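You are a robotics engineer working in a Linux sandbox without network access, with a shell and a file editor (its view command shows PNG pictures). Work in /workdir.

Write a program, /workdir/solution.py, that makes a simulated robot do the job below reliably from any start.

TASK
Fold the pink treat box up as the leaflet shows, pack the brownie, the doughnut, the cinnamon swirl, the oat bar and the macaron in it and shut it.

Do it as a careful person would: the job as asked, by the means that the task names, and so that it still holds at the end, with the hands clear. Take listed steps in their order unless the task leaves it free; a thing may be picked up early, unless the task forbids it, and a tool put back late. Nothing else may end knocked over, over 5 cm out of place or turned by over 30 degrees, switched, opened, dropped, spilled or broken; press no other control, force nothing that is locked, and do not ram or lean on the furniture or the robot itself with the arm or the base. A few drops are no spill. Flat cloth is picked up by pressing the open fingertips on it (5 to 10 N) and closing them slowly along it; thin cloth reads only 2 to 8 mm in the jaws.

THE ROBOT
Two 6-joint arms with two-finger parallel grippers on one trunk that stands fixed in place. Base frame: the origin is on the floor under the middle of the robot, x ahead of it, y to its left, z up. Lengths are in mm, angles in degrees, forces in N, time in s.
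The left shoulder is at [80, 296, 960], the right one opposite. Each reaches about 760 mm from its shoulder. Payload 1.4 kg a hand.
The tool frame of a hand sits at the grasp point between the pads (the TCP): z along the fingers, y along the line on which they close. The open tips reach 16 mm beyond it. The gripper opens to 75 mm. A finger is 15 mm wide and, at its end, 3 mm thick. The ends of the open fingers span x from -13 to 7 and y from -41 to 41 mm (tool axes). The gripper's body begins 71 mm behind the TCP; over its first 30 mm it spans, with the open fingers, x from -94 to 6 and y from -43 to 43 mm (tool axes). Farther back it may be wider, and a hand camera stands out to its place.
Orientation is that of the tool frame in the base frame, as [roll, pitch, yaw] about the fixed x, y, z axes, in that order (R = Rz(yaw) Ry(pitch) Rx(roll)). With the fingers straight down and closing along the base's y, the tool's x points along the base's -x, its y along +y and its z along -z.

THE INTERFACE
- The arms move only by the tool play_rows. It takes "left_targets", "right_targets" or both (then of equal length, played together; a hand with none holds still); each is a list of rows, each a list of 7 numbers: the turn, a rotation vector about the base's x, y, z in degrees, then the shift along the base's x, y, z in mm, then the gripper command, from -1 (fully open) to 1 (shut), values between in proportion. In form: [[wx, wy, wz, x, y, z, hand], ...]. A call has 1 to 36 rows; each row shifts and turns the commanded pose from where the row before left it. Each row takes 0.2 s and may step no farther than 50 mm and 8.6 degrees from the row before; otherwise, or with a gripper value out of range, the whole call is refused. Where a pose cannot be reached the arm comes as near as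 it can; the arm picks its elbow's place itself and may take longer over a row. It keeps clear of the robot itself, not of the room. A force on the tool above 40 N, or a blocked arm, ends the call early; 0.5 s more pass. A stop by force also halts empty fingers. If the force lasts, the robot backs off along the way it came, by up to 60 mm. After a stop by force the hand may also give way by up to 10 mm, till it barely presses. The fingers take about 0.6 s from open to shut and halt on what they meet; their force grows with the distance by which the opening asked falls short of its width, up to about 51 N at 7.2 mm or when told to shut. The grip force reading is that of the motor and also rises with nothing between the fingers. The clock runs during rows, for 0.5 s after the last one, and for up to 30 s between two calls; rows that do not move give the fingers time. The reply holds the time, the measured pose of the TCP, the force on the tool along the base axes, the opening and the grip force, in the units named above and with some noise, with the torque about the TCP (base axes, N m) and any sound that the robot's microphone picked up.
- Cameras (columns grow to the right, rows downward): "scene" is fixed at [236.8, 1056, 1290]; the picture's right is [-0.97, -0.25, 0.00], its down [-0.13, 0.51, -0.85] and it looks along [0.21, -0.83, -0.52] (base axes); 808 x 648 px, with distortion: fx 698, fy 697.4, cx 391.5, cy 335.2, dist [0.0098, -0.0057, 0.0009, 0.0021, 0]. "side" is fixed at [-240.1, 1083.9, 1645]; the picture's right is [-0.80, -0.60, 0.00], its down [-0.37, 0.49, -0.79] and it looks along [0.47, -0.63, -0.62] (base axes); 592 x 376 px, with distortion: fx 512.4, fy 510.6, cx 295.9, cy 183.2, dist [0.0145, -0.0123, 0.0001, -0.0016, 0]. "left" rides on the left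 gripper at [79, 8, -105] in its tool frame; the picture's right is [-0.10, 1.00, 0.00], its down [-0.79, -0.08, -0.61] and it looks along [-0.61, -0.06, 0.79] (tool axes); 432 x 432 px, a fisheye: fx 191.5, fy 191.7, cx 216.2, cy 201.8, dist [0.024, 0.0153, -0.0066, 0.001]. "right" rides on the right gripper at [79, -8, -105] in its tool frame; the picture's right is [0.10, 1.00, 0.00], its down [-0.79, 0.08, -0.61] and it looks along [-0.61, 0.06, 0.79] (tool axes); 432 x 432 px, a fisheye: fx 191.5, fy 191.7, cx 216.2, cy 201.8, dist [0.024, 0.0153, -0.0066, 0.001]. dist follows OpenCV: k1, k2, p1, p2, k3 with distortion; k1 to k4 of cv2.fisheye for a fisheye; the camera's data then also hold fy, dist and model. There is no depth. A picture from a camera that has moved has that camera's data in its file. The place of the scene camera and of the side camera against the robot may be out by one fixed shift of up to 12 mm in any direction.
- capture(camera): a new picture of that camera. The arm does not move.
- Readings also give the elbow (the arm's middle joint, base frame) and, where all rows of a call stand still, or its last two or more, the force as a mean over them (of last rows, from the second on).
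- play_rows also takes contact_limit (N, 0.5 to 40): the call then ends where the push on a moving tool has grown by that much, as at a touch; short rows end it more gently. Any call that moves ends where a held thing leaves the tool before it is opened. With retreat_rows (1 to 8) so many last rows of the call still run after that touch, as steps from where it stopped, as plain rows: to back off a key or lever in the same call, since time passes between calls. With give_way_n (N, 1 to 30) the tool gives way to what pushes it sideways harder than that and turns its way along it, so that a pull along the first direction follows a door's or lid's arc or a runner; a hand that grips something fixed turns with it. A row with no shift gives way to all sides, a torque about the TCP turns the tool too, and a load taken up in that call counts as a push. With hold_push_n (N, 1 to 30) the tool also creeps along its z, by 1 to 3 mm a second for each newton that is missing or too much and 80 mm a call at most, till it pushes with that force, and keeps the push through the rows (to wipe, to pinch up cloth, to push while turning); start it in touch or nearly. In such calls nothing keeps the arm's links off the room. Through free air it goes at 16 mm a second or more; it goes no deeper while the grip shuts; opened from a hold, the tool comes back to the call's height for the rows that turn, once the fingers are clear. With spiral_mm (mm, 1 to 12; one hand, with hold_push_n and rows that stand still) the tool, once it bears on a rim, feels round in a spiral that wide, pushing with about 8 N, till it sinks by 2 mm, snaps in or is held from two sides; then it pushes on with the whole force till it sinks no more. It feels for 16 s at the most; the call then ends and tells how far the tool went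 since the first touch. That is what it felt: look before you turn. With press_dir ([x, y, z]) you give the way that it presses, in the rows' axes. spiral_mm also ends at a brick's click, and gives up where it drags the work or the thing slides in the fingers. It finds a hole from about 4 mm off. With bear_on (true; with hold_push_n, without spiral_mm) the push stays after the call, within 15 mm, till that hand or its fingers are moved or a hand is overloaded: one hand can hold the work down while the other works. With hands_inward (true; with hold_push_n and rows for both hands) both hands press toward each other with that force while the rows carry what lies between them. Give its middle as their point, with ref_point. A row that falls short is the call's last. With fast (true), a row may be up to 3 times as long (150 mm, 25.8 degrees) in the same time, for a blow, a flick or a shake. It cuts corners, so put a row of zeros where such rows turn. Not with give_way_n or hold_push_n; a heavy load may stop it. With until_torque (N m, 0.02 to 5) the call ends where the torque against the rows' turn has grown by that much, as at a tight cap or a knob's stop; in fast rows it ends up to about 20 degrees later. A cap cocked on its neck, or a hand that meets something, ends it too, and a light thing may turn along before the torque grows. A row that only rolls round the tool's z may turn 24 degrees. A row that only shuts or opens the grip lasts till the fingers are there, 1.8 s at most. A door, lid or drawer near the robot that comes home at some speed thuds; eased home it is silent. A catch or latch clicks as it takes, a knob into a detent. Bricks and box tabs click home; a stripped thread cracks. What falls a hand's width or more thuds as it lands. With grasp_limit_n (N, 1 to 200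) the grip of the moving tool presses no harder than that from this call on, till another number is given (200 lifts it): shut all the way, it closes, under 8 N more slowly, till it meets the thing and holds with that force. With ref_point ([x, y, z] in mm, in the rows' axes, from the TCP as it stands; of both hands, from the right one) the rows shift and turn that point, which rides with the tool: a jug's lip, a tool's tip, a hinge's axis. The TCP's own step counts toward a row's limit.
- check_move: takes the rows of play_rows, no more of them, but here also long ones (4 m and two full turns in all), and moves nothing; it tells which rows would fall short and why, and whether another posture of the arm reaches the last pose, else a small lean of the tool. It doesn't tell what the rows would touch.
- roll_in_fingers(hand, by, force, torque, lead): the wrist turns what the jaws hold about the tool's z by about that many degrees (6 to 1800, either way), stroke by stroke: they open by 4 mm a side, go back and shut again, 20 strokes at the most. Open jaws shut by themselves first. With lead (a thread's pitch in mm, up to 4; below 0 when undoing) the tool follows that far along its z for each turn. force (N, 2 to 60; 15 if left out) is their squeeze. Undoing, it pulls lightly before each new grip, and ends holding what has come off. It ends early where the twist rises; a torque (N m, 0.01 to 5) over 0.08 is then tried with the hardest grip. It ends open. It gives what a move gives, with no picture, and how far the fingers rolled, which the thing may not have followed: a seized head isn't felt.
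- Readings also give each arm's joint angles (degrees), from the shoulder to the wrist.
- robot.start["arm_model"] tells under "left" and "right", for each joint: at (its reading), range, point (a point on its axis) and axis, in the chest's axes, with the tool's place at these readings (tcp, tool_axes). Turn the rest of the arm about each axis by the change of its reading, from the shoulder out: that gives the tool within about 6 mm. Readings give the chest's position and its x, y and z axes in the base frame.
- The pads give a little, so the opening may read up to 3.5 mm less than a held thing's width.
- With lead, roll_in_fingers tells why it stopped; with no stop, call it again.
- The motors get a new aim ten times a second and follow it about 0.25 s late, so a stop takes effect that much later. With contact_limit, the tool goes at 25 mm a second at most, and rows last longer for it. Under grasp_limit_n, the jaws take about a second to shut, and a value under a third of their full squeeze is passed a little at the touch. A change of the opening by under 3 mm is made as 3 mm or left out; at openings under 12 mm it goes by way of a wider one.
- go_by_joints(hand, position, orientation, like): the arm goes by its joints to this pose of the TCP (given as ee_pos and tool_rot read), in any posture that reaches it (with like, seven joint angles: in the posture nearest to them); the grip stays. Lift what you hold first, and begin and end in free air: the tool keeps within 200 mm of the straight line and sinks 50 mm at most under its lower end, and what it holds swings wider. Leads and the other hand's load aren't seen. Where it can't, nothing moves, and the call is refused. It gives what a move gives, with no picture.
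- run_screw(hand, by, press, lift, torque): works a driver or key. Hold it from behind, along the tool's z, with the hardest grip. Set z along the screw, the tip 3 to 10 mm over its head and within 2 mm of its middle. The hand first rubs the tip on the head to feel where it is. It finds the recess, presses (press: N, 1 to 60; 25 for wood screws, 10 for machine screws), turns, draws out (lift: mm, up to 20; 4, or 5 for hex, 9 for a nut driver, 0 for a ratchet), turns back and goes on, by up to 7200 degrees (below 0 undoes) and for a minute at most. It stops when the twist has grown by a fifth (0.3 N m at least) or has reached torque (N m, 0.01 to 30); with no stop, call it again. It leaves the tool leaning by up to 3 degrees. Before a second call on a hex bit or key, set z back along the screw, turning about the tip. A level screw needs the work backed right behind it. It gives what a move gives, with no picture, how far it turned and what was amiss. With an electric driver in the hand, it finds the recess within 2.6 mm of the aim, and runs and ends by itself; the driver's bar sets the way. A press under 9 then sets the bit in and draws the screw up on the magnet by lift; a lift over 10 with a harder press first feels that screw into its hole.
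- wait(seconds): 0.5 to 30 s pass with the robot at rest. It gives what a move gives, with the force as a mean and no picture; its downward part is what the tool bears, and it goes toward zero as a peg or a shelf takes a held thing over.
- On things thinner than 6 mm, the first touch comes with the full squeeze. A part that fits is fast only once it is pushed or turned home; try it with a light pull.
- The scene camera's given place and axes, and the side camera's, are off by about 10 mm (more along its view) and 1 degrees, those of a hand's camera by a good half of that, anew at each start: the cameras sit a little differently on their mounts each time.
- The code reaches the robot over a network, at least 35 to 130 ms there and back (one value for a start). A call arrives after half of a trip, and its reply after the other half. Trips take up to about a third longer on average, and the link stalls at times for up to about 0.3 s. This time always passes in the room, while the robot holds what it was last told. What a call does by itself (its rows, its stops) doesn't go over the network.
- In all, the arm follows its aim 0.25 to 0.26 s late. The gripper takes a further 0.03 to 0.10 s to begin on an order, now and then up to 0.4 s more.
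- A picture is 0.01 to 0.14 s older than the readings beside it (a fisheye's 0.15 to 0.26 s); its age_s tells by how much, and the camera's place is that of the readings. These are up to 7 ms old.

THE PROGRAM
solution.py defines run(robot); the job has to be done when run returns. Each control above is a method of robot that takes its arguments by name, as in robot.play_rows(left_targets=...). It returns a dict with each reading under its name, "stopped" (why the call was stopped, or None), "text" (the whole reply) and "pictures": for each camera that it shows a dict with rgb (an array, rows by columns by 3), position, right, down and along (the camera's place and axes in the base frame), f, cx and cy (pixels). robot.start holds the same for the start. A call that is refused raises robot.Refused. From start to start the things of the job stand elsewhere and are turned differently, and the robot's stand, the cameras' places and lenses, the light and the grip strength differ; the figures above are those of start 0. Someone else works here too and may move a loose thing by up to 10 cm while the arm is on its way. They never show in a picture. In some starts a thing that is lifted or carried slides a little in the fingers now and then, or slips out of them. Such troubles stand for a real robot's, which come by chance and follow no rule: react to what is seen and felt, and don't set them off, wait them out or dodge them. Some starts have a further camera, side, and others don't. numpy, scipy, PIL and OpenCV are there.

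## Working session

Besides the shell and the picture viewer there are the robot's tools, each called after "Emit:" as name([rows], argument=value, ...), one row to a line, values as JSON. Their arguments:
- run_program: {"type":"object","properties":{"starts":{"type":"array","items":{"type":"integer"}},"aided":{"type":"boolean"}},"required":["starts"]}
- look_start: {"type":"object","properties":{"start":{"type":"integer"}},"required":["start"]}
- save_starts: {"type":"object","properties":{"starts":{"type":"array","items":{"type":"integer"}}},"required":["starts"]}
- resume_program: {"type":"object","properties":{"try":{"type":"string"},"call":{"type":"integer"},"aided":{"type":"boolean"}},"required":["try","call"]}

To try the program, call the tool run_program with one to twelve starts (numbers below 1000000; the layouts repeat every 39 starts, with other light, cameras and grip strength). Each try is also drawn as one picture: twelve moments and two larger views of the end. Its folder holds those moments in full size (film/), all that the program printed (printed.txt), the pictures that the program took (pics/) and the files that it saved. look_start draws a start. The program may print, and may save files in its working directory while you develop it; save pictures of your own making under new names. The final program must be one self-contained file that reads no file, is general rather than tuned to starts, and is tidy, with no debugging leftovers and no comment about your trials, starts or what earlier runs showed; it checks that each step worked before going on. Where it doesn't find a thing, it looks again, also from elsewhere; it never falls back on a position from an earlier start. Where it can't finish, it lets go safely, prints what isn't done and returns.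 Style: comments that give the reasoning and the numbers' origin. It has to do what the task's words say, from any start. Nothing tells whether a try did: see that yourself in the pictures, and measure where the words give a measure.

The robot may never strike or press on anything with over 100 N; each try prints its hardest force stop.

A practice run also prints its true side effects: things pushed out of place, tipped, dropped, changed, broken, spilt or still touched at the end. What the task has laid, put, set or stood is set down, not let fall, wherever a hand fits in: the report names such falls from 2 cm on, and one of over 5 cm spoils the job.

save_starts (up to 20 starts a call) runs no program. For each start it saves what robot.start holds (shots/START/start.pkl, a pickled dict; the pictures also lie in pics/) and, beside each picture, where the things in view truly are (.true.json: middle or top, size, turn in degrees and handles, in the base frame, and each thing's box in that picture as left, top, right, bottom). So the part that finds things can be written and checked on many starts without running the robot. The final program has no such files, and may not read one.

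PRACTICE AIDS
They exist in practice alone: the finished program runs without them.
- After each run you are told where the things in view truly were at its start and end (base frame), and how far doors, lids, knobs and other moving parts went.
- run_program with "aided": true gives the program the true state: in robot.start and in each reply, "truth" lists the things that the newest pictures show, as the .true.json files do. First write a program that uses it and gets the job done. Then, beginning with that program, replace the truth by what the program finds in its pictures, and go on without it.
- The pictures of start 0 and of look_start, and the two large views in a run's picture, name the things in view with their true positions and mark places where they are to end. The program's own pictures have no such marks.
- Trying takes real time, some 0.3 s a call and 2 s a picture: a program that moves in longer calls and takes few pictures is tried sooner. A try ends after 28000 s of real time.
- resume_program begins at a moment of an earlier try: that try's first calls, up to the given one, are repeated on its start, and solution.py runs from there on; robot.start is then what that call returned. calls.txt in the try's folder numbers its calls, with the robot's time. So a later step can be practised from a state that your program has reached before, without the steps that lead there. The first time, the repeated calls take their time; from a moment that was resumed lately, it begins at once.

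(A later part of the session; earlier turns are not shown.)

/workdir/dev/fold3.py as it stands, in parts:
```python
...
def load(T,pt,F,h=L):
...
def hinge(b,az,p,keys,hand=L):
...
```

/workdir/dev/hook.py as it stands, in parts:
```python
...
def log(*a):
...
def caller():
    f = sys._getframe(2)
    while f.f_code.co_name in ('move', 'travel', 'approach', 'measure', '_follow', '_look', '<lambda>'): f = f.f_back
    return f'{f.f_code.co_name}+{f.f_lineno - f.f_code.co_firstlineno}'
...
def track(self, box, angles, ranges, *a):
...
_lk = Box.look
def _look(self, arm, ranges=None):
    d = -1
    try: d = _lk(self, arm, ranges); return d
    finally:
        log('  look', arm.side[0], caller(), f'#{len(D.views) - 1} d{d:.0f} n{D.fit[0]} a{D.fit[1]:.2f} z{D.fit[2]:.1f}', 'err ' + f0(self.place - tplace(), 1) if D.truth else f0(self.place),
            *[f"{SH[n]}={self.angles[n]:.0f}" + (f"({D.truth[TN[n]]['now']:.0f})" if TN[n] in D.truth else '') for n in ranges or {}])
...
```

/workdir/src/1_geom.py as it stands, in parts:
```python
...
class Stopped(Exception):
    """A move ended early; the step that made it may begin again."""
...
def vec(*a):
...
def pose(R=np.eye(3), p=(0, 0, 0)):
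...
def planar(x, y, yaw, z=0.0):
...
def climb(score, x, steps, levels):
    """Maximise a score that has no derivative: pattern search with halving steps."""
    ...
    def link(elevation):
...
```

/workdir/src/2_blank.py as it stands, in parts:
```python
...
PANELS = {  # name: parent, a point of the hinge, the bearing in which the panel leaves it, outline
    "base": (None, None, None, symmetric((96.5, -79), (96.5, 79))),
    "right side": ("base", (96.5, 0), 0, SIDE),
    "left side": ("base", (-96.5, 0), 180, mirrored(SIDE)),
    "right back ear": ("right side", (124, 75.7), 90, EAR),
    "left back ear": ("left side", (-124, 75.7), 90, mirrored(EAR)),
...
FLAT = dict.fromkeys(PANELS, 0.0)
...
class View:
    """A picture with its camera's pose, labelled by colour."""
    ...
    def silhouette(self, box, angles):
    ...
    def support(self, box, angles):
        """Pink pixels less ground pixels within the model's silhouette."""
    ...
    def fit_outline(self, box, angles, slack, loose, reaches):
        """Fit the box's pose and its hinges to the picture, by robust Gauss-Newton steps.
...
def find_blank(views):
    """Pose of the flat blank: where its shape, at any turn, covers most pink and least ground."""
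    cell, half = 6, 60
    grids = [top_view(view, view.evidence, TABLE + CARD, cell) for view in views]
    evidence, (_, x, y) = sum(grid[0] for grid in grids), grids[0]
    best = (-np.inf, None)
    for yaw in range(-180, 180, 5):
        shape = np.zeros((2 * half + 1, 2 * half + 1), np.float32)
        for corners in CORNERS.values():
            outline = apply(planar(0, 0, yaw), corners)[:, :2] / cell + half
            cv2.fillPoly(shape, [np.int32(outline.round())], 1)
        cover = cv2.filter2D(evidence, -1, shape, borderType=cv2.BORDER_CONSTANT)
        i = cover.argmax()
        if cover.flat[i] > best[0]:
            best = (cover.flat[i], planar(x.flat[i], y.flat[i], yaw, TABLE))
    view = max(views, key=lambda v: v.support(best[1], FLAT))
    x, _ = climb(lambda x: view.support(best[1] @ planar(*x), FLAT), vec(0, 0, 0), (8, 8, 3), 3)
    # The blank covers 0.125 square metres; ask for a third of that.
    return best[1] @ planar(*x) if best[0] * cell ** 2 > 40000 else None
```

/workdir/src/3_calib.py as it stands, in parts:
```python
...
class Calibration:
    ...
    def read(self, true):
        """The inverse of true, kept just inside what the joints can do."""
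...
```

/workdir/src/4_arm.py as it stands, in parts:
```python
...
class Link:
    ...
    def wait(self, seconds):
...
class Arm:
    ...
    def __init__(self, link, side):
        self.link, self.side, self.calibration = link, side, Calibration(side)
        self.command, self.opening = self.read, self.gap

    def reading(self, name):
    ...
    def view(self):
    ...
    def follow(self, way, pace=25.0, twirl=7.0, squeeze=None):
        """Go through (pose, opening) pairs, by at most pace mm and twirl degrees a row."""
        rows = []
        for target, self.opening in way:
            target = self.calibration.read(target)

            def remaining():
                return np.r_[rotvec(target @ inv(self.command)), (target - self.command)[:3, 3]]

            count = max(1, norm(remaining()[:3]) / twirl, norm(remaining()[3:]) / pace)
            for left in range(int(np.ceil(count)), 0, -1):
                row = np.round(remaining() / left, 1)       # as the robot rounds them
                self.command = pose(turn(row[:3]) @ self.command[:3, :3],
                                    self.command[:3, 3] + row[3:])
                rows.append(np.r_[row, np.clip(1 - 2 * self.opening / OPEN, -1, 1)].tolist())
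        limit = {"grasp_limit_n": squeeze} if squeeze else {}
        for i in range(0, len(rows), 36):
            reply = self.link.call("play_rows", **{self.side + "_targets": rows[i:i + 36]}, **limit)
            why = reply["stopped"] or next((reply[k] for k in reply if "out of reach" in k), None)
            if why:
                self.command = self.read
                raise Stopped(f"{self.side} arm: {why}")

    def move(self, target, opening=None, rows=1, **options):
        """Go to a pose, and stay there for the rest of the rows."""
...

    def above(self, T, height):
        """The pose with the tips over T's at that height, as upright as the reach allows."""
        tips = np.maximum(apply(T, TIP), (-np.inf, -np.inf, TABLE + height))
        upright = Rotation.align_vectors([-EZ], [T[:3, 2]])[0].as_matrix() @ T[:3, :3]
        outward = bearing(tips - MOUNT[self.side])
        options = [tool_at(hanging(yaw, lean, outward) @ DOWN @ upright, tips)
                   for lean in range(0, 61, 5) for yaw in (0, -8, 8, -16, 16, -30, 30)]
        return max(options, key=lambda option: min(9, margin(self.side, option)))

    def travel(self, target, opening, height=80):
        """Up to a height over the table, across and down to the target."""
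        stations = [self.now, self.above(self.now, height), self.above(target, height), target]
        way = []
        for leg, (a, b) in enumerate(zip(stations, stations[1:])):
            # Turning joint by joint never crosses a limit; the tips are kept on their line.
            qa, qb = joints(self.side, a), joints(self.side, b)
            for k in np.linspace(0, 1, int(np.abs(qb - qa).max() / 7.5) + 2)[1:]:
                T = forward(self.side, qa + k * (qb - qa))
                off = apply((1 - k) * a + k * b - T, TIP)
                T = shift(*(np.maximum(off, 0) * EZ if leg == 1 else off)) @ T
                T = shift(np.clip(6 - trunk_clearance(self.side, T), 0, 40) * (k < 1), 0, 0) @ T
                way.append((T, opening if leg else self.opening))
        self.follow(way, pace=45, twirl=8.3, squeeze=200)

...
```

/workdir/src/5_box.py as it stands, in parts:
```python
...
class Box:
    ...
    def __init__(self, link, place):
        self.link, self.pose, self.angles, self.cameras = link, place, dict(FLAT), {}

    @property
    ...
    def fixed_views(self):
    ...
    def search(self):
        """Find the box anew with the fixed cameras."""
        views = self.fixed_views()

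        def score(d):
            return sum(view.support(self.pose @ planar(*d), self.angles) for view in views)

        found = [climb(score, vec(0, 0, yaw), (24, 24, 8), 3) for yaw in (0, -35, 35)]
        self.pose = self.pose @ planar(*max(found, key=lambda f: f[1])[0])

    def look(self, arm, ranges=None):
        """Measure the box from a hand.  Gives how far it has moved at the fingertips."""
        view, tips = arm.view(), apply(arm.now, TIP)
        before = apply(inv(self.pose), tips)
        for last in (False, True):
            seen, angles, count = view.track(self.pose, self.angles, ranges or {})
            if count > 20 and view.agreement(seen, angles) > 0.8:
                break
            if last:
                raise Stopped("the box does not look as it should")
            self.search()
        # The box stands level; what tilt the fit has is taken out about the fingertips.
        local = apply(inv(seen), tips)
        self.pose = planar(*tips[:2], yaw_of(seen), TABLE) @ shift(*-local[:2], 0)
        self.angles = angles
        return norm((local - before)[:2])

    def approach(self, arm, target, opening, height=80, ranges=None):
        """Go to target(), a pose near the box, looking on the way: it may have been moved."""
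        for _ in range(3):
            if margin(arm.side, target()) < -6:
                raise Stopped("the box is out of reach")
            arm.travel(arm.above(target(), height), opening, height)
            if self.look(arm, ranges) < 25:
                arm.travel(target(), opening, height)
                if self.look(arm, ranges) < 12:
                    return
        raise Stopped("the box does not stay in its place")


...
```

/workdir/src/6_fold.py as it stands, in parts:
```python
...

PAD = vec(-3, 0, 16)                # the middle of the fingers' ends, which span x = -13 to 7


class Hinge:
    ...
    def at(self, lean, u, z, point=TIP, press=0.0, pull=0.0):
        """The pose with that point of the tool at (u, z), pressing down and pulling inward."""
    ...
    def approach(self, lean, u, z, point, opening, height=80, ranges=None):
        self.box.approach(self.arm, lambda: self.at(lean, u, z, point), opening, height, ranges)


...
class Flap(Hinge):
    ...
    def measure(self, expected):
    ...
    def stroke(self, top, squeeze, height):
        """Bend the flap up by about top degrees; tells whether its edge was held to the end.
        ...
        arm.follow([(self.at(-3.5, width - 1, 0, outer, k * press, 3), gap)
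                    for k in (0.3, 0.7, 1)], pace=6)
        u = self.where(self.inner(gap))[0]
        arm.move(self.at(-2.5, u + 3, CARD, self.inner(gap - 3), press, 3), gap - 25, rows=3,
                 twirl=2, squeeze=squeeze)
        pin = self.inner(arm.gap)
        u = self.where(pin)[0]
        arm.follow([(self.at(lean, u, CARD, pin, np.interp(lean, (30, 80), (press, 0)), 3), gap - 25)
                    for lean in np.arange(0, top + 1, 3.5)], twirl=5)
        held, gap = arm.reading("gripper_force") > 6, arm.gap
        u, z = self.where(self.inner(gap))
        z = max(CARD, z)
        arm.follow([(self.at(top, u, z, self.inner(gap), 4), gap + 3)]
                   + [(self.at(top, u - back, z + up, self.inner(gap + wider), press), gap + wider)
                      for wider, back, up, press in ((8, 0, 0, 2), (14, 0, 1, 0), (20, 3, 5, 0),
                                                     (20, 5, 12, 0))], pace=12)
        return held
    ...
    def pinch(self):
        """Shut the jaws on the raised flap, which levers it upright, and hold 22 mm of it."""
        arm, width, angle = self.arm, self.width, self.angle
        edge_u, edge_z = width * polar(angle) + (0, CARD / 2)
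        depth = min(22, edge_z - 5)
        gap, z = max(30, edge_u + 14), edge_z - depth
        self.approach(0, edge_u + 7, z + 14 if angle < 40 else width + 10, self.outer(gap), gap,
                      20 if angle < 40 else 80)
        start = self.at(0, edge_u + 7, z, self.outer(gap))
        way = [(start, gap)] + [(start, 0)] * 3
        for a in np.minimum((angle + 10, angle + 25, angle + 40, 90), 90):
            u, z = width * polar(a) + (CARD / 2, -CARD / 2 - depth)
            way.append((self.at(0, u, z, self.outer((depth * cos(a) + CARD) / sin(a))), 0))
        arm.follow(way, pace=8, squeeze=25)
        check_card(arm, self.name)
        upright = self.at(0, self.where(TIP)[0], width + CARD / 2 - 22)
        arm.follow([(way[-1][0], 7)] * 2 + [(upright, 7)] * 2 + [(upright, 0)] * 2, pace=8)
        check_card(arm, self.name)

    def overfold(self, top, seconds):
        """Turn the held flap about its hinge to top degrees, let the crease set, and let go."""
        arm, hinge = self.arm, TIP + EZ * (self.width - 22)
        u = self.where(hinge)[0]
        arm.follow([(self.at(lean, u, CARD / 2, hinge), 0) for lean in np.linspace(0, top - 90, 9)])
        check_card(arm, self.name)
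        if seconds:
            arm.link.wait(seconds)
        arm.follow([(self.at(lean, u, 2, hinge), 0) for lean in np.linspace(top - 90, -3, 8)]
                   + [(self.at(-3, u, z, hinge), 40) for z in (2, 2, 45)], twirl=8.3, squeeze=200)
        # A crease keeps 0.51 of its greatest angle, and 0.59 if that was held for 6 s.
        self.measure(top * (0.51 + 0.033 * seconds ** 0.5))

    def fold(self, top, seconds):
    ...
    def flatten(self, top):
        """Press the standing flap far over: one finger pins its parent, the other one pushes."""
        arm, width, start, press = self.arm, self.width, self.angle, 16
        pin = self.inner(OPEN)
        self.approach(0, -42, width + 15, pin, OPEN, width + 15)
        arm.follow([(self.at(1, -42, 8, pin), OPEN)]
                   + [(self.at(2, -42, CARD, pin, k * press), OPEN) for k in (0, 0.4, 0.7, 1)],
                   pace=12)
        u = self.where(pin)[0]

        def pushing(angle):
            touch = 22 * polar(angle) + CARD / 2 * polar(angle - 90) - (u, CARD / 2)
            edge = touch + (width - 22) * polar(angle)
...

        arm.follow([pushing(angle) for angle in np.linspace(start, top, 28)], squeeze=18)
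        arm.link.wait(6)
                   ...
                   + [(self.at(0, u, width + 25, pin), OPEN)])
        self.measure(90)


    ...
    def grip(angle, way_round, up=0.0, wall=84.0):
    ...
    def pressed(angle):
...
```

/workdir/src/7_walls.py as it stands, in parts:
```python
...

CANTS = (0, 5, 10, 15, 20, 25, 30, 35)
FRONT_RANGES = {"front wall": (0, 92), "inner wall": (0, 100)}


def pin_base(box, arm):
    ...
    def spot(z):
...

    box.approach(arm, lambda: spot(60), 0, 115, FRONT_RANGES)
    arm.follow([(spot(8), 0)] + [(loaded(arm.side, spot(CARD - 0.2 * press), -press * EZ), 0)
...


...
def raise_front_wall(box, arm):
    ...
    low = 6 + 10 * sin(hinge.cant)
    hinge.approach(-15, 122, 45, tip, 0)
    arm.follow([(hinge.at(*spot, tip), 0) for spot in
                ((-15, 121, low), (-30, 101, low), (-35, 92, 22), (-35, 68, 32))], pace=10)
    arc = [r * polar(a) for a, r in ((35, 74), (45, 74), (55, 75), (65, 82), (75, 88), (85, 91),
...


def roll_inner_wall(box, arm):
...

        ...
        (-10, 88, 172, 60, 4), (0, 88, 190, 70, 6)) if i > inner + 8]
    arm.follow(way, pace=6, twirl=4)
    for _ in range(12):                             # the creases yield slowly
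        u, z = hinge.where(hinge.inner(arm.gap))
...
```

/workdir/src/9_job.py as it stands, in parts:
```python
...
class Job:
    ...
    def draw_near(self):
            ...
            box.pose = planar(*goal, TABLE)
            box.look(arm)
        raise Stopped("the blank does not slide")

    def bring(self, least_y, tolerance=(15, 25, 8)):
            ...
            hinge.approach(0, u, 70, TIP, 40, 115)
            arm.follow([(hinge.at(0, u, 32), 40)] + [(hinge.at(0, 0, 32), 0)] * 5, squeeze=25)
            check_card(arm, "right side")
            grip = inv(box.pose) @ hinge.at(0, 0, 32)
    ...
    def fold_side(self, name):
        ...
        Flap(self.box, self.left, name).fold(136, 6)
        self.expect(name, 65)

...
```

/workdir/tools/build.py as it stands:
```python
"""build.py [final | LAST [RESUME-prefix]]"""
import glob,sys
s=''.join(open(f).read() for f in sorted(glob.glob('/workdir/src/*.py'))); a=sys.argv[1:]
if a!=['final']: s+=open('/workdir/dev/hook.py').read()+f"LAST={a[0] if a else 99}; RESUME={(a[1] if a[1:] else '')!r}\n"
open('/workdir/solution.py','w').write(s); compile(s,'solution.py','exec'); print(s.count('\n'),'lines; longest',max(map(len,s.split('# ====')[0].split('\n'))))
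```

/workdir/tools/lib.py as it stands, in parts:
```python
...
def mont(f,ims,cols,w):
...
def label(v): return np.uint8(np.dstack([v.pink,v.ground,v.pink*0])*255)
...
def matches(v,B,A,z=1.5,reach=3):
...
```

```bash
cd /workdir; grep " look " runs/088_start1/log.txt | head -2; grep -v "  t \|withdraw" runs/088_start22/log.txt | cut -c1-125 | sed -n '4,15p;58,92p'
```

```text
51   look l stroke+7 #1 d-1 n225 a0.78 z-0.6 err 2.2,3.8,0.3
51 PRINT fold the right side: the box does not look as it should
53   look l draw_near+20 #0 d0 n249 a0.91 z0.4 err -1.0,0.5,0.6
54   look l draw_near+20 #1 d0 n234 a0.92 z0.1 err -1.3,0.1,0.5
60   m l draw_near+24 p-41,28,1 e21,-0,2 F5,0,12 g0.0/42 | 408,170,-5
62   m l draw_near+27 p-41,30,69 e-0,1,-2 F-0,-0,-0 g0.0/42 | 408,170,-5
62   look l draw_near+29 #2 d3 n247 a0.93 z1.0 err -1.1,-0.3,-0.2
66   look l stroke+7 #3 d2 n196 a0.82 z-1.0 err 0.3,1.1,-0.0
68   look l stroke+7 #4 d2 n154 a0.87 z-1.0 err -2.0,1.3,-0.0
70   m l stroke+8 p121,-0,3 e8,-0,0 F4,1,2 g63.0/1 | 408,170,-5
72   m l stroke+13 p117,0,-2 e29,-12,13 F0,1,18 g63.4/1 | 408,170,-5
74   m l stroke+16 p119,0,-2 e10,-11,15 F4,1,19 g58.0/15 | 409,170,-5
76   m l stroke+20 p107,-0,10 e45,-12,30 F1,-0,16 g41.4/0 | 407,170,-5 RS=8
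79   m l stroke+25 p111,0,31 e1,0,-1 F2,-0,-1 g61.2/0 | 405,171,-5
255   m l stroke+8 p-113,0,3 e-1,0,0 F-1,-1,1 g64.1/0 | 392,172,-5
256   m l stroke+13 p-104,5,-2 e-2,-4,2 F-2,1,12 g64.1/0 | 406,174,-4
258   m l stroke+16 p-106,6,-2 e4,-5,5 F-4,3,26 g62.6/10 | 406,174,-4 LS=4
261   m l stroke+20 p-99,5,15 e-34,0,22 F-2,2,17 g52.9/2 | 410,174,-4 LS=40
263   m l stroke+25 p-103,-0,33 e-0,-0,-2 F1,-0,-1 g73.4/0 | 412,174,-3 LS=17
265   look l stroke+7 #19 d21 n160 a0.93 z0.1 err -0.6,-0.8,-0.4
266   look l stroke+7 #20 d0 n132 a0.93 z0.3 err -0.5,-0.8,-0.3
269   m l stroke+8 p-113,-1,3 e-0,-1,0 F-1,0,2 g63.4/1 | 415,174,-3
270   m l stroke+13 p-104,6,-2 e-1,-4,3 F-3,-1,9 g63.4/0 | 430,175,-3
272   m l stroke+16 p-106,5,-1 e5,-7,6 F-4,5,29 g60.8/17 | 430,175,-3 LS=21
276   m l stroke+20 p-95,5,21 e-30,3,30 F-4,2,13 g40.3/8 | 436,175,-2 LS=72
278   m l stroke+25 p-92,-0,34 e5,-0,-7 F1,0,-1 g60.5/0 m-1 | 438,173,-3 LS=34
278   look l lift+6 #21 d16 n84 a0.93 z2.1 err -5.5,-3.5,-0.2 LS=68(34)
280   look l pinch+6 #22 d21 n41 a0.86 z2.0 err -25.8,5.0,1.0
282   look l pinch+6 #23 d11 n127 a0.89 z6.9 err -26.6,-10.8,-1.8
287   m l pinch+13 p-96,-1,31 e0,-1,1 F-2,0,1 g0.0/43 | 447,174,-2 LS=31
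287 PRINT fold the left side: the left side is not between the fingers
303   look l draw_near+20 #24 d5 n136 a0.88 z1.5 err -10.5,2.8,-1.6
304   look l draw_near+20 #25 d2 n126 a0.89 z1.8 err -12.8,2.8,-2.4
310   m l draw_near+24 p-15,52,1 e11,-11,3 F3,-5,11 g0.0/39 | 435,194,-1
312   m l draw_near+27 p-16,51,70 e-1,-1,-2 F1,0,-1 g0.0/39 | 435,194,-1
312   look l draw_near+29 #26 d1 n145 a0.90 z2.3 err -13.4,4.5,-2.6
315   look l bring+13 #27 d12 n156 a0.80 z-1.0 err -1.9,-1.8,-0.3
317   look l bring+13 #28 d3 n93 a0.81 z-4.6 err -1.2,-5.2,-0.2
320   m l bring+14 p97,0,31 e1,0,-1 F5,-2,0 g11.9/0 | 430,194,-2
320 PRINT fold the left side: the right side is not between the fingers
336   look l bring+13 #30 d-1 n133 a0.79 z-1.6 err -5.1,2.0,-1.2
336 PRINT fold the left side: the box does not look as it should
353   look l bring+13 #32 d-1 n131 a0.79 z-1.6 err -5.1,2.0,-1.2
353 PRINT fold the left side: the box does not look as it should
364 FAIL fold the left side
```

```bash
cd /workdir; cat >> tools/lib.py <<'EOF'
def views(run): return pickle.load(open(glob.glob(f'/workdir/runs/{run}/views.pkl')[0],'rb'))
def mk(d):
    v=View({**d['data'],'rgb':cv2.imdecode(d['png'],1)}); v.pose=d['pose']; return v
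EOF
cat > tools/show.py <<'EOF'
"""show.py run:idx[,idx..] ... -> out/a.png (add L for label pictures)"""
exec(open('/workdir/tools/lib.py').read()); ims=[]
for a in sys.argv[1:]:
    if a=='L': continue
    r,I=a.split(':'); W=views(r)
    for i in I.split(','):
        d=W[int(i)]; v=mk(d); ims.append(matches(v,*d['result'][:2],z=1))
        if 'L' in sys.argv: ims.append(label(v))
mont('/workdir/out/a.png',ims,min(len(ims),4 if 'L' in sys.argv else 3),400)
EOF
python3 tools/show.py 088_start1:0 088_start3:8 L
```

```text
(no output)
```

View /workdir/out/a.png

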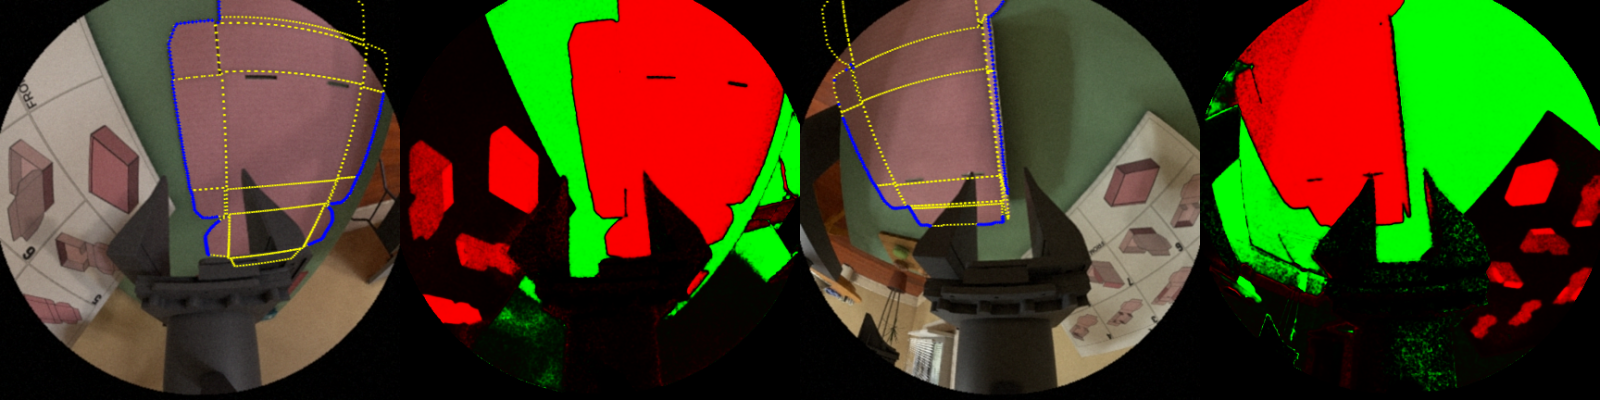

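```bash
cd /workdir; grep -v "  t \|withdraw" runs/088_start22/log.txt | cut -c1-125 | sed -n '18,22p;26,31p;36,56p' | grep -v "look l stroke"; python3 tools/show.py 088_start22:21,22,23
```

```text
86   m l stroke+8 p121,-0,3 e8,-0,0 F5,-0,2 g64.4/0 | 405,171,-5
88   m l stroke+13 p117,-0,-3 e29,-12,13 F3,-1,18 g64.4/0 | 405,171,-5
89   m l stroke+16 p119,0,-2 e10,-11,15 F4,-0,21 g56.5/17 | 406,171,-5
91   m l stroke+20 p121,-2,11 e55,-9,30 F-2,-0,2 g48.6/0 | 404,171,-5
91 PRINT fold the right side: left arm: stopped in row 8 (left hand): the force on the tool passed its limit at 40 N (the rea
116   m l stroke+13 p116,0,-3 e28,-11,12 F6,-0,16 g63.7/1 | 402,171,-6
117   m l stroke+16 p119,0,-2 e11,-11,15 F1,0,19 g58.0/11 | 404,171,-5
120   m l stroke+20 p119,-1,14 e57,-13,34 F-3,1,2 g49.0/0 | 400,172,-6 RS=12
120 PRINT fold the right side: left arm: stopped in row 10 (left hand): the force on the tool passed its limit at 40 N (the r
149   m l stroke+25 p115,0,33 e1,0,-0 F1,-1,-1 g69.1/0 | 393,174,-6 RS=18
156   m l stroke+8 p121,-0,2 e9,-0,-0 F4,-1,2 g63.4/1 | 393,174,-6
158   m l stroke+13 p116,-0,-3 e28,-12,12 F2,-1,16 g63.4/1 | 393,174,-6
161   m l stroke+16 p120,0,-2 e12,-11,14 F1,1,19 g48.2/16 | 393,174,-6
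165   m l stroke+20 p110,-1,18 e42,-8,40 F-9,5,24 g43.6/15 | 393,174,-6 RS=69
167   m l stroke+25 p112,-1,39 e0,-1,1 F1,-0,-2 g63.4/0 | 392,174,-6 RS=34
167   look l lift+6 #13 d2 n122 a0.86 z-0.1 err 0.6,-0.3,0.9 RS=33(34)
171   look l pinch+6 #14 d3 n121 a0.88 z-1.3 err -1.2,2.7,0.6
172   look l pinch+6 #15 d0 n115 a0.89 z-0.9 err -0.9,2.7,0.6
178   m l pinch+13 p94,-1,31 e-3,-1,1 F4,0,2 g2.5/21 | 388,174,-6 RS=88
181   m l pinch+16 p91,-2,33 e-3,-2,-0 F2,1,-0 g2.5/29 | 385,173,-5
184   m l overfold+4 p68,-2,25 e0,-2,1 F0,-1,1 g2.5/28 | 386,173,-5 RS=135
193   m l overfold+8 p92,1,74 e0,1,-2 F-0,-0,-1 g40.0/0 | 387,172,-5 RS=79
193   look l overfold+11 #16 d5 n181 a0.87 z0.4 err 0.3,1.2,0.2 RS=80(79)
193 DONE fold the right side RS=79 387,173,-5
195 == 2 calibrate the right arm (call 116)
245 DONE calibrate the right arm RS=79 387,173,-5
246 == 3 fold the left side (call 144)
```

View /workdir/out/a.png

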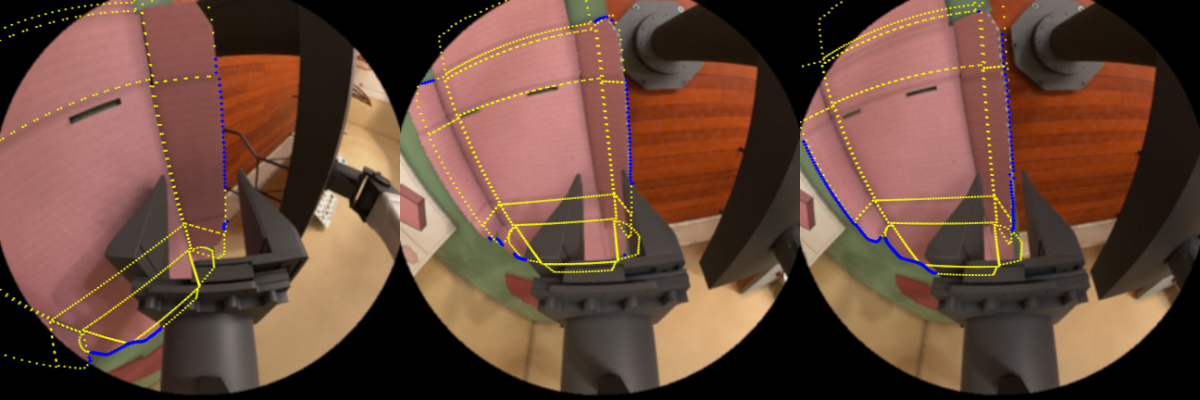

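```bash
cd /workdir; cat > tools/ed.py <<'EOF'
import glob
def ed(part,*pairs):
    p=glob.glob(f'/workdir/src/{part}*.py')[0] if len(part)<3 else part; s=open(p).read()
    for a,b in zip(pairs[::2],pairs[1::2]):
        if '...' in a and a not in s:
            x,y=a.split('...',1); assert s.count(x)==1,(s.count(x),x); i=s.index(x); j=s.index(y,i+len(x)); s=s[:i]+b+s[j+len(y):]
        else:
            assert s.count(a)==1,(s.count(a),a); s=s.replace(a,b)
    open(p,'w').write(s)
EOF
python3 - <<'EOF'
exec(open('/workdir/tools/ed.py').read())
ed('2','''        """1 where the model covers all...+ 500)
''','''        """1 where the model covers no ground, and all of the pink patches that it touches."""
        mask, pink = self.silhouette(box, angles) > 0, self.pink > 0.5
        patches = cv2.connectedComponents(np.uint8(pink))[1]
        touched = np.isin(patches, np.unique(patches[mask & pink]))
        return (mask & pink).sum() / (touched.sum() + (self.ground[mask] > 0.5).sum() + 300)
''',
'''    def track(self, box, angles, ranges...(6, 4, 3))
''','''    def track(self, box, angles, ranges):
        """Find the box, standing on the table, near where it was."""
        box, angles, _ = fit_area([self], box, angles, ranges)
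        loose = {name: 4 if name in ranges else 1 for name in PANELS
                 if name in ranges or angles[name]}
        return self.fit_outline(box, angles, (0.3, 0.3, 3, 10, 10, 1.5), loose, (6, 4, 3))


def fit_area(views, box, angles, ranges):
    """Slide the box, and bend hinges within their ranges, until it covers the most pink."""
    def state(x):
        bent = {name: np.clip(a, *ranges[name]) for name, a in zip(ranges, x[3:])}
        return box @ planar(*x[:3]), {**angles, **bent}

    def score(x):
        # The small cost keeps what the pictures do not show at its expected value.
        return sum(view.support(*state(x)) for view in views) - 2 * np.abs(x - start).sum()

    start = np.r_[0.0, 0, 0, [angles[name] for name in ranges]]
    steps = np.r_[16, 16, 5, [8] * len(ranges)]
    x, _ = climb(score, start, steps, 2)
    for i, (low, high) in enumerate(ranges.values(), 3):
        x = max([np.r_[x[:i], a, x[i + 1:]] for a in np.arange(low, high, 6)] + [x], key=score)
    x, best = climb(score, x, steps / 2, 3)
    return *state(x), best
''',
'''    view = max(views, key=lambda v: v.support(best[1], FLAT))...else None
''','''    # The blank covers 0.125 square metres; ask for a third of that.
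    return fit_area(views, best[1], FLAT, {})[0] if best[0] * cell ** 2 > 40000 else None
''')
ed('3','''            near, _ = climb(...bent, reaches)
''','''            near = fit_area([view], blank, angles, {})[0]
            seen, _, count = view.fit_outline(near, angles, slack * vec(1, 1, 1, 5, 5, 5), bent,
                                              reaches)
''')
ed('4','''        self.command, self.opening = self.read, self.gap
''','''        self.command, self.target, self.opening = self.read, self.now, self.gap
''','''        for target, self.opening in way:
            target = self.calibration.read(target)
''','''        for self.target, self.opening in way:
            target = self.calibration.read(self.target)
''','''    def above(self''','''    def check_grip(self, what, least, most):
        """Wait until the jaws have come to rest, and see that they hold something that thick."""
        for _ in range(6):
            before = self.gap
            self.move(self.target)
            if abs(self.gap - before) < 0.4:
                break
        if not least < self.gap < most:
            raise Stopped(f"the {what} is not between the fingers")

    def above(self''')
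ed('5','''        self.link, self.pose, self.angles, self.cameras = link, place, dict(FLAT), {}
''','''        self.link, self.pose, self.angles = link, place, dict(FLAT)
        self.ranges, self.cameras = {}, {}

    def expect(self, hinges):
        """Tell what a move should have left hinges at, and their bounds: {name: (at, low, high)}."""
        self.angles.update({name: hinge[0] for name, hinge in hinges.items()})
        self.ranges = {name: hinge[1:] for name, hinge in hinges.items()}

    def check(self, name, least):
        if self.angles[name] < least:
            raise Stopped(f"the {name} stands at only {self.angles[name]:.0f} degrees")
''','''        near, _ = climb(lambda d: view.support(self.pose...(8, 5, 3, 3))
''','''        near = fit_area([view], self.pose, FLAT, {})[0]
        seen = view.fit_outline(near, FLAT, (1, 1, 1, 15, 15, 15), {}, (8, 5, 3, 3))[0]
''','''        views = self.fixed_views()
...f[1])[0])
''','''        views = self.fixed_views()
        fits = [fit_area(views, self.pose @ planar(0, 0, yaw), self.angles, self.ranges)
                for yaw in (0, -35, 35)]
        self.pose, self.angles, _ = max(fits, key=lambda fit: fit[2])
''','def look(self, arm, ranges=None)','def look(self, arm)','self.angles, ranges or {})','self.angles, self.ranges)','> 0.8:','> 0.85:',
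', height=80, ranges=None)',', height=80)','self.look(arm, ranges) < 25','self.look(arm) < 25','self.look(arm, ranges) < 12','self.look(arm) < 12')
ed('6',', height=80, ranges=None)',', height=80)','opening, height, ranges)','opening, height)',
'''def check_card(...fingers")


''','','''PAD = vec(-3, 0, 16)                # the middle of the fingers' ends, which span x = -13 to 7
''','''PAD = vec(-3, 0, 16)                # the middle of the fingers' ends, which span x = -13 to 7
ONE_LAYER = (1.2, 5)                # bounds of the opening with card in the jaws; it reads 2.4
''',
'''    def measure(self, expected):...return self.angle
''','''    def expect(self, angle, low, high):
        self.box.expect({self.name: (angle, low, high)})
''',
'np.arange(0, top + 1, 3.5)], twirl=5)','np.arange(0, top + 1, 2.3)], twirl=5)',
'''        self.stroke(32, 15, 80)...                return
''','''        self.expect(self.angle, 0, 40)
        self.stroke(32, 15, 80)
        for _ in range(4):
            held = self.stroke(46, 20, 30)
            self.expect(27 if held else 12, 0, 40)
            self.box.look(self.arm)
            if self.angle > (14 if held else 22):
                return
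''',
'''        arm.follow(way, pace=8, squeeze=25)
        check_card(arm, self.name)
''','''        self.expect(max(angle, 45), 0, 95)
        arm.follow(way, pace=8, squeeze=25)
        arm.check_grip(self.name, *ONE_LAYER)
''','''[(upright, 0)] * 2, pace=8)
        check_card(arm, self.name)
''','''[(upright, 0)], pace=8)
        arm.check_grip(self.name, *ONE_LAYER)
''','''        check_card(arm, self.name)
        if seconds''','''        arm.check_grip(self.name, *ONE_LAYER)
        if seconds''','''        self.measure(top * (0.51 + 0.033 * seconds ** 0.5))
''','''        self.expect(top * (0.51 + 0.033 * seconds ** 0.5), 20, 95)
        self.box.look(arm)
''','''        arm.follow([pushing(angle) for angle in np.linspace(start, top, 28)]''','''        self.expect(90, 50, 110)
        arm.follow([pushing(angle) for angle in np.linspace(start, top, 28)]''','''        self.measure(90)
''','''        self.box.look(arm)
''','''    box.approach(arm, lambda: grip(box.angles[name], way, 40...    box.look(arm, {name: (0, 100), side: (60, 92)})
''','''    box.approach(arm, lambda: grip(box.angles[name], way, 40, box.angles[side]), 40)
    start = box.angles[name]
    arm.follow([(grip(start, way, 0, box.angles[side]), 40), (grip(start, way), 0)], squeeze=30)
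    arm.check_grip(name, *ONE_LAYER)
    box.expect({name: (85, 0, 95), side: (box.angles[side], 65, 90)})
    arm.follow([(pressed(angle), 0) for angle in np.linspace(start, top, 21)], twirl=8.3)
    arm.check_grip(name, *ONE_LAYER)
    arm.link.wait(3)
    arm.follow([(grip(angle, way), 0) for angle in np.linspace(top, 88, 9)]
               + [(grip(88, way, up), 30) for up in (0, 0, 55)], twirl=8.3, squeeze=200)
    box.look(arm)
''')
ed('7','''FRONT_RANGES = ...}
''','','0, 115, FRONT_RANGES)','0, 115)','''    hinge.approach(-15, 122, 45, tip, 0)
''','''    hinge.approach(-15, 122, 45, tip, 0)
    box.expect({"front wall": (48, 0, 70), "wall top": (6, 5, 8), "inner wall": (27, 0, 60)})
''','''    box.angles.update({"front wall": 48...FRONT_RANGES)
''','''    box.look(arm)
''','''    arm.follow(way, pace=6, twirl=4)
''','''    # What the walls spring back to if they have to be let go.
    box.expect({"front wall": (62, 20, 92), "wall top": (12, 5, 20), "inner wall": (70, 10, 110)})
    arm.follow(way, pace=6, twirl=4)
''','''    box.angles.update({"front wall": 65...now
''','','''    if not 6.5 < arm.gap < 11:...fingers")
''','''    arm.check_grip("double wall", *THREE_LAYERS)
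''','''(35, 0, 0, 0, 0, 0)], squeeze=40)...fingers")
''','''(35, 0)], squeeze=40)
    arm.check_grip("front wall", *THREE_LAYERS)
''','''CANTS = (0, 5, 10, 15, 20, 25, 30, 35)
''','''CANTS = (0, 5, 10, 15, 20, 25, 30, 35)
THREE_LAYERS = (6, 12)              # the double wall with an ear in it reads 8.2 mm in the jaws
''')
ed('9','''    def expect(self, name, least):...degrees")

''','','''[(hinge.at(0, u, 32), 40)] + [(hinge.at(0, 0, 32), 0)] * 5, squeeze=25)
            check_card(arm, "right side")''','''[(hinge.at(0, u, 32), 40), (hinge.at(0, 0, 32), 0)], squeeze=25)
            arm.check_grip("right side", *ONE_LAYER)''')
p='/workdir/src/9_job.py'; s=open(p).read().replace('self.expect(','self.box.check('); open(p,'w').write(s)
ed('/workdir/dev/hook.py','def _look(self, arm, ranges=None):\n    d = -1','def _look(self, arm):\n    d = -1; ranges = self.ranges','_lk(self, arm, ranges)','_lk(self, arm)',"'measure', ","'check_grip', ")
EOF
cat > tools/lg <<'EOF'
#!/bin/bash
# lg run [step [pattern]] : without step, a summary
cd /workdir/runs; for f in $1*/log.txt; do echo "## ${f%/*}"
if [ -z "$2" ]; then grep -v "^[0-9]*   \|^[0-9]* == \| DONE " $f | cut -c1-150; grep " DONE " $f | tail -1
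else awk -v k=$2 '$2=="=="{on=($3==k)} on' $f | grep -v "  t \|withdraw" | grep -E "${3:-.}" | sed 's/^\([0-9]*\)   /\1 /' | cut -c1-150; fi; done
EOF
chmod +x tools/lg; python3 tools/build.py 11
```

```text
1436 lines; longest 104
```

Emit:
run_program(starts=[1,3,22], aided=true)

```text
start 1: the program ran to its end; ended at 729 s after 395 calls; force stops 0; side effects: none; picture: runs/089_start1/film.png
truly, at the start (base frame, mm): pink treat box middle [395.0, 230.0, 741.0], turned -2.0 degrees; brownie middle [275.0, -77.0, 766.0], turned -86.0 degrees; pink treat box inside top [395.0, 232.0, 743.0], turned -2.0 degrees; doughnut middle [359.0, -76.0, 763.0], turned -90.0 degrees; cinnamon swirl middle [445.0, -76.0, 763.0], turned -50.0 degrees; oat bar middle [299.0, -180.0, 763.0], turned -3.0 degrees; macaron middle [419.0, -179.0, 764.0], turned -90.0 degrees; pink treat box front wall middle [391.0, 124.0, 741.0], turned to -0.0 degrees (shut 90.0, open 0.0); pink treat box wall top middle [390.0, 95.0, 741.0], turned to -0.0 degrees (shut 90.0, open 0.0); pink treat box left front ear middle [268.0, 130.0, 741.0], turned to -0.0 degrees (shut 90.0, open 0.0); pink treat box left side middle [272.0, 235.0, 741.0], turned to 0.0 degrees (shut 90.0, open 0.0); pink treat box inner wall middle [389.0, 65.0, 741.0], turned to -0.0 degrees (shut 90.0, open 0.0); pink treat box right front ear middle [514.0, 120.0, 741.0], turned to -0.0 degrees (shut 90.0, open 0.0); pink treat box right side middle [518.0, 225.0, 741.0], turned to 0.0 degrees (shut 90.0, open 0.0); pink treat box back wall middle [400.0, 336.0, 741.0], turned to -0.0 degrees (shut 90.0, open 0.0); pink treat box left back ear middle [277.0, 340.0, 741.0], turned to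 0.0 degrees (shut 90.0, open 0.0)
truly, at the end (base frame, mm): pink treat box middle [371.0, 128.0, 742.0], turned 0.0 degrees; brownie middle [275.0, -77.0, 766.0], turned -86.0 degrees; pink treat box inside top [371.0, 129.0, 743.0], turned 0.0 degrees; doughnut middle [359.0, -76.0, 763.0], turned -90.0 degrees; cinnamon swirl middle [445.0, -76.0, 763.0], turned -50.0 degrees; oat bar middle [299.0, -180.0, 763.0], turned -3.0 degrees; macaron middle [419.0, -179.0, 764.0], turned -90.0 degrees; pink treat box lid flap middle [370.0, 430.0, 742.0], turned to 0.3 degrees (shut 90.0, open 0.0); pink treat box lid middle [371.0, 334.0, 741.0], turned to -0.0 degrees (shut 90.0, open 0.0); pink treat box left lid wing middle [258.0, 337.0, 742.0], turned to 0.4 degrees (shut 90.0, open 0.0); pink treat box right lid wing middle [483.0, 337.0, 742.0], turned to 0.6 degrees (shut 90.0, open 0.0); pink treat box left back ear middle [291.0, 204.0, 778.0], turned to 88.0 degrees (shut 90.0, open 0.0); pink treat box back wall middle [371.0, 233.0, 742.0], turned to 0.0 degrees (shut 90.0, open 0.0); pink treat box right back ear middle [443.0, 204.0, 773.0], turned to 88.5 degrees (shut 90.0, open 0.0); serving board middle [358.0, -132.0, 746.0], turned -90.0 degrees; pink treat box left side middle [264.0, 127.0, 766.0], turned to 66.1 degrees (shut 90.0, open 0.0)
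truly, parts that move: pink treat box front wall turns from 90 (shut) to 0 (open) degrees: -0 at the start, -0.1 to 90.7 on the way, 36.2 at the end; pink treat box wall top turns from 90 (shut) to 0 (open) degrees: -0 at the start, -0.1 to 67.8 on the way, 27.3 at the end; pink treat box left front ear turns from 90 (shut) to 0 (open) degrees: -0 at the start, -1.2 to 153.9 on the way, 89.2 at the end; pink treat box left side turns from 90 (shut) to 0 (open) degrees: 0 at the start, 0 to 135.1 on the way, 66.1 at the end; pink treat box inner wall turns from 90 (shut) to 0 (open) degrees: -0 at the start, -0 to 125.1 on the way, 35.6 at the end; pink treat box right front ear turns from 90 (shut) to 0 (open) degrees: -0 at the start, -2.2 to 152.4 on the way, 87.6 at the end; pink treat box right side turns from 90 (shut) to 0 (open) degrees: 0 at the start, 0 to 136.1 on the way, 80.3 at the end; pink treat box back wall turns from 90 (shut) to 0 (open) degrees: -0 at the start, -0.5 to 0.1 on the way, 0 at the end
fold the left side: the left side is not between the fingers
lock the front wall: left arm: stopped in row 29 (right hand): the held thing left the tool; the commanded pose is now the measured one
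lock the front wall: the double wall is not between the fingers
lock the front wall: the double wall is not between the fingers
lock the front wall: the double wall is not between the fingers

start 3: the program ran to its end; ended at 714 s after 405 calls; force stops 1, the hardest at 40 N; side effects: none; picture: runs/089_start3/film.png
truly, at the start (base frame, mm): pink treat box middle [379.0, 255.0, 741.0], turned 37.0 degrees; brownie middle [556.0, -131.0, 766.0], turned 115.0 degrees; pink treat box inside top [377.0, 256.0, 743.0], turned 37.0 degrees; doughnut middle [477.0, -161.0, 763.0], turned 111.0 degrees; cinnamon swirl middle [397.0, -192.0, 763.0], turned 151.0 degrees; oat bar middle [498.0, -43.0, 763.0], turned -162.0 degrees; macaron middle [386.0, -86.0, 764.0], turned 111.0 degrees; pink treat box left front ear middle [345.0, 96.0, 741.0], turned to -0.0 degrees (shut 90.0, open 0.0); pink treat box left side middle [281.0, 180.0, 741.0], turned to 0.0 degrees (shut 90.0, open 0.0); pink treat box front wall middle [443.0, 171.0, 741.0], turned to -0.0 degrees (shut 90.0, open 0.0); pink treat box wall top middle [461.0, 147.0, 741.0], turned to -0.0 degrees (shut 90.0, open 0.0); serving board middle [459.0, -109.0, 746.0], turned 111.0 degrees; pink treat box inner wall middle [479.0, 124.0, 741.0], turned to -0.0 degrees (shut 90.0, open 0.0); pink treat box left back ear middle [217.0, 263.0, 741.0], turned to 0.0 degrees (shut 90.0, open 0.0); pink treat box back wall middle [314.0, 339.0, 741.0], turned to -0.0 degrees (shut 90.0, open 0.0); pink treat box right front ear middle [540.0, 246.0, 741.0], turned to -0.0 degrees (shut 90.0, open 0.0)
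truly, at the end (base frame, mm): pink treat box middle [374.0, 155.0, 742.0], turned 1.0 degrees; brownie middle [556.0, -131.0, 766.0], turned 115.0 degrees; pink treat box inside top [374.0, 156.0, 743.0], turned 1.0 degrees; doughnut middle [477.0, -161.0, 763.0], turned 111.0 degrees; cinnamon swirl middle [397.0, -192.0, 763.0], turned 151.0 degrees; oat bar middle [498.0, -43.0, 763.0], turned -162.0 degrees; macaron middle [386.0, -86.0, 764.0], turned 111.0 degrees; pink treat box inner wall middle [376.0, 49.0, 814.0], turned to 35.6 degrees (shut 90.0, open 0.0); pink treat box left back ear middle [291.0, 230.0, 778.0], turned to 87.4 degrees (shut 90.0, open 0.0); pink treat box wall top middle [376.0, 41.0, 786.0], turned to 22.5 degrees (shut 90.0, open 0.0); pink treat box left front ear middle [294.0, 70.0, 778.0], turned to 75.6 degrees (shut 90.0, open 0.0); pink treat box right back ear middle [445.0, 236.0, 773.0], turned to 81.7 degrees (shut 90.0, open 0.0); pink treat box left side middle [266.0, 152.0, 766.0], turned to 64.6 degrees (shut 90.0, open 0.0); pink treat box right front ear middle [448.0, 79.0, 773.0], turned to 88.1 degrees (shut 90.0, open 0.0); pink treat box right side middle [475.0, 157.0, 768.0], turned to 79.4 degrees (shut 90.0, open 0.0); pink treat box front wall middle [376.0, 59.0, 762.0], turned to 51.0 degrees (shut 90.0, open 0.0)
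truly, parts that move: pink treat box left front ear turns from 90 (shut) to 0 (open) degrees: -0 at the start, -1 to 153.1 on the way, 75.6 at the end; pink treat box left side turns from 90 (shut) to 0 (open) degrees: 0 at the start, 0 to 134.9 on the way, 64.6 at the end; pink treat box front wall turns from 90 (shut) to 0 (open) degrees: -0 at the start, -0.1 to 91 on the way, 51 at the end; pink treat box wall top turns from 90 (shut) to 0 (open) degrees: -0 at the start, -0.1 to 53.2 on the way, 22.5 at the end; pink treat box inner wall turns from 90 (shut) to 0 (open) degrees: -0 at the start, -0 to 125.3 on the way, 35.6 at the end; pink treat box left back ear turns from 90 (shut) to 0 (open) degrees: 0 at the start, -1 to 151.7 on the way, 87.4 at the end; pink treat box back wall turns from 90 (shut) to 0 (open) degrees: -0 at the start, -0.5 to 0.1 on the way, 0 at the end; pink treat box right front ear turns from 90 (shut) to 0 (open) degrees: -0 at the start, -0.7 to 153.9 on the way, 88.1 at the end
fold the right side: left arm: stopped in row 9 (left hand): the force on the tool passed its limit at 40 N (the readings are from after the stop); the commanded pose is now the measured one
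fold the left side: the left side is not between the fingers
lock the front wall: right arm: stopped in row 5 (right hand): the held thing left the tool; the commanded pose is now the measured one
left arm: row 1 (row 1: the arm would meet the other arm; short by 1.0 mm and 8.0 degrees)
lock the front wall: right arm: stopped in row 4 (right hand): the held thing left the tool; the commanded pose is now the measured one
left arm: row 1 (row 1: the arm would meet the other arm; short by 1.0 mm and 7.0 degrees)
lock the front wall: the double wall is not between the fingers
lock the front wall: right arm: stopped in row 11 (right hand): the held thing left the tool; the commanded pose is now the measured one
left arm: row 1 (row 1: the arm would meet the other arm; short by 1.0 mm and 5.0 degrees)

start 22: the program ran to its end; ended at 833 s after 447 calls; force stops 1, the hardest at 40 N; side effects: none; picture: runs/089_start22/film.png
truly, at the start (base frame, mm): pink treat box middle [447.0, 167.0, 741.0], turned -4.0 degrees; brownie middle [363.0, -135.0, 766.0], turned -83.0 degrees; pink treat box inside top [447.0, 169.0, 743.0], turned -4.0 degrees; doughnut middle [447.0, -130.0, 763.0], turned -87.0 degrees; cinnamon swirl middle [532.0, -125.0, 763.0], turned -47.0 degrees; oat bar middle [392.0, -237.0, 763.0], turned 0.0 degrees; macaron middle [511.0, -230.0, 764.0], turned -87.0 degrees; pink treat box left front ear middle [317.0, 70.0, 741.0], turned to -0.0 degrees (shut 90.0, open 0.0); serving board middle [449.0, -185.0, 746.0], turned -87.0 degrees; pink treat box left side middle [324.0, 175.0, 741.0], turned to 0.0 degrees (shut 90.0, open 0.0); pink treat box wall top middle [438.0, 31.0, 741.0], turned to -0.0 degrees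 (shut 90.0, open 0.0); pink treat box front wall middle [440.0, 61.0, 741.0], turned to -0.0 degrees (shut 90.0, open 0.0); pink treat box inner wall middle [436.0, 2.0, 741.0], turned to -0.0 degrees (shut 90.0, open 0.0); pink treat box left back ear middle [331.0, 280.0, 741.0], turned to 0.0 degrees (shut 90.0, open 0.0); pink treat box back wall middle [454.0, 272.0, 741.0], turned to -0.0 degrees (shut 90.0, open 0.0); pink treat box right front ear middle [563.0, 54.0, 741.0], turned to -0.0 degrees (shut 90.0, open 0.0)
truly, at the end (base frame, mm): pink treat box middle [387.0, 141.0, 742.0], turned 1.0 degrees; brownie middle [363.0, -135.0, 766.0], turned -83.0 degrees; pink treat box inside top [387.0, 143.0, 743.0], turned 1.0 degrees; doughnut middle [447.0, -130.0, 763.0], turned -87.0 degrees; cinnamon swirl middle [532.0, -125.0, 763.0], turned -47.0 degrees; oat bar middle [392.0, -237.0, 763.0], turned 0.0 degrees; macaron middle [511.0, -230.0, 764.0], turned -87.0 degrees; pink treat box lid flap middle [384.0, 443.0, 742.0], turned to 0.1 degrees (shut 90.0, open 0.0); pink treat box left lid wing middle [272.0, 350.0, 742.0], turned to 0.1 degrees (shut 90.0, open 0.0); pink treat box lid middle [385.0, 347.0, 741.0], turned to -0.0 degrees (shut 90.0, open 0.0); pink treat box left back ear middle [304.0, 218.0, 778.0], turned to 85.6 degrees (shut 90.0, open 0.0); pink treat box right lid wing middle [497.0, 352.0, 742.0], turned to 0.2 degrees (shut 90.0, open 0.0); pink treat box back wall middle [386.0, 247.0, 741.0], turned to -0.0 degrees (shut 90.0, open 0.0); pink treat box right back ear middle [459.0, 218.0, 773.0], turned to 88.2 degrees (shut 90.0, open 0.0); serving board middle [449.0, -185.0, 746.0], turned -87.0 degrees; pink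 treat box left side middle [278.0, 140.0, 765.0], turned to 63.8 degrees (shut 90.0, open 0.0)
truly, parts that move: pink treat box left front ear turns from 90 (shut) to 0 (open) degrees: -0 at the start, -0.8 to 146.5 on the way, 79.3 at the end; pink treat box left side turns from 90 (shut) to 0 (open) degrees: 0 at the start, 0 to 134.9 on the way, 63.8 at the end; pink treat box wall top turns from 90 (shut) to 0 (open) degrees: -0 at the start, -0.2 to 57.3 on the way, 26.4 at the end; pink treat box front wall turns from 90 (shut) to 0 (open) degrees: -0 at the start, -0.1 to 90.8 on the way, 50.6 at the end; pink treat box inner wall turns from 90 (shut) to 0 (open) degrees: -0 at the start, -0 to 124.2 on the way, 28.5 at the end; pink treat box left back ear turns from 90 (shut) to 0 (open) degrees: 0 at the start, -0.8 to 149.3 on the way, 85.6 at the end; pink treat box back wall turns from 90 (shut) to 0 (open) degrees: -0 at the start, -0.6 to 2.1 on the way, -0 at the end; pink treat box right front ear turns from 90 (shut) to 0 (open) degrees: -0 at the start, -0.7 to 153.4 on the way, 87.2 at the end
fold the left side: left arm: stopped in row 15 (left hand): the force on the tool passed its limit at 40 N (the readings are from after the stop); the commanded pose is now the measured one
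fold the left side: the left side is not between the fingers
lock the front wall: the tabs have not clicked
lock the front wall: the double wall is not between the fingers
lock the front wall: the double wall is not between the fingers
lock the front wall: the double wall is not between the fingers
```

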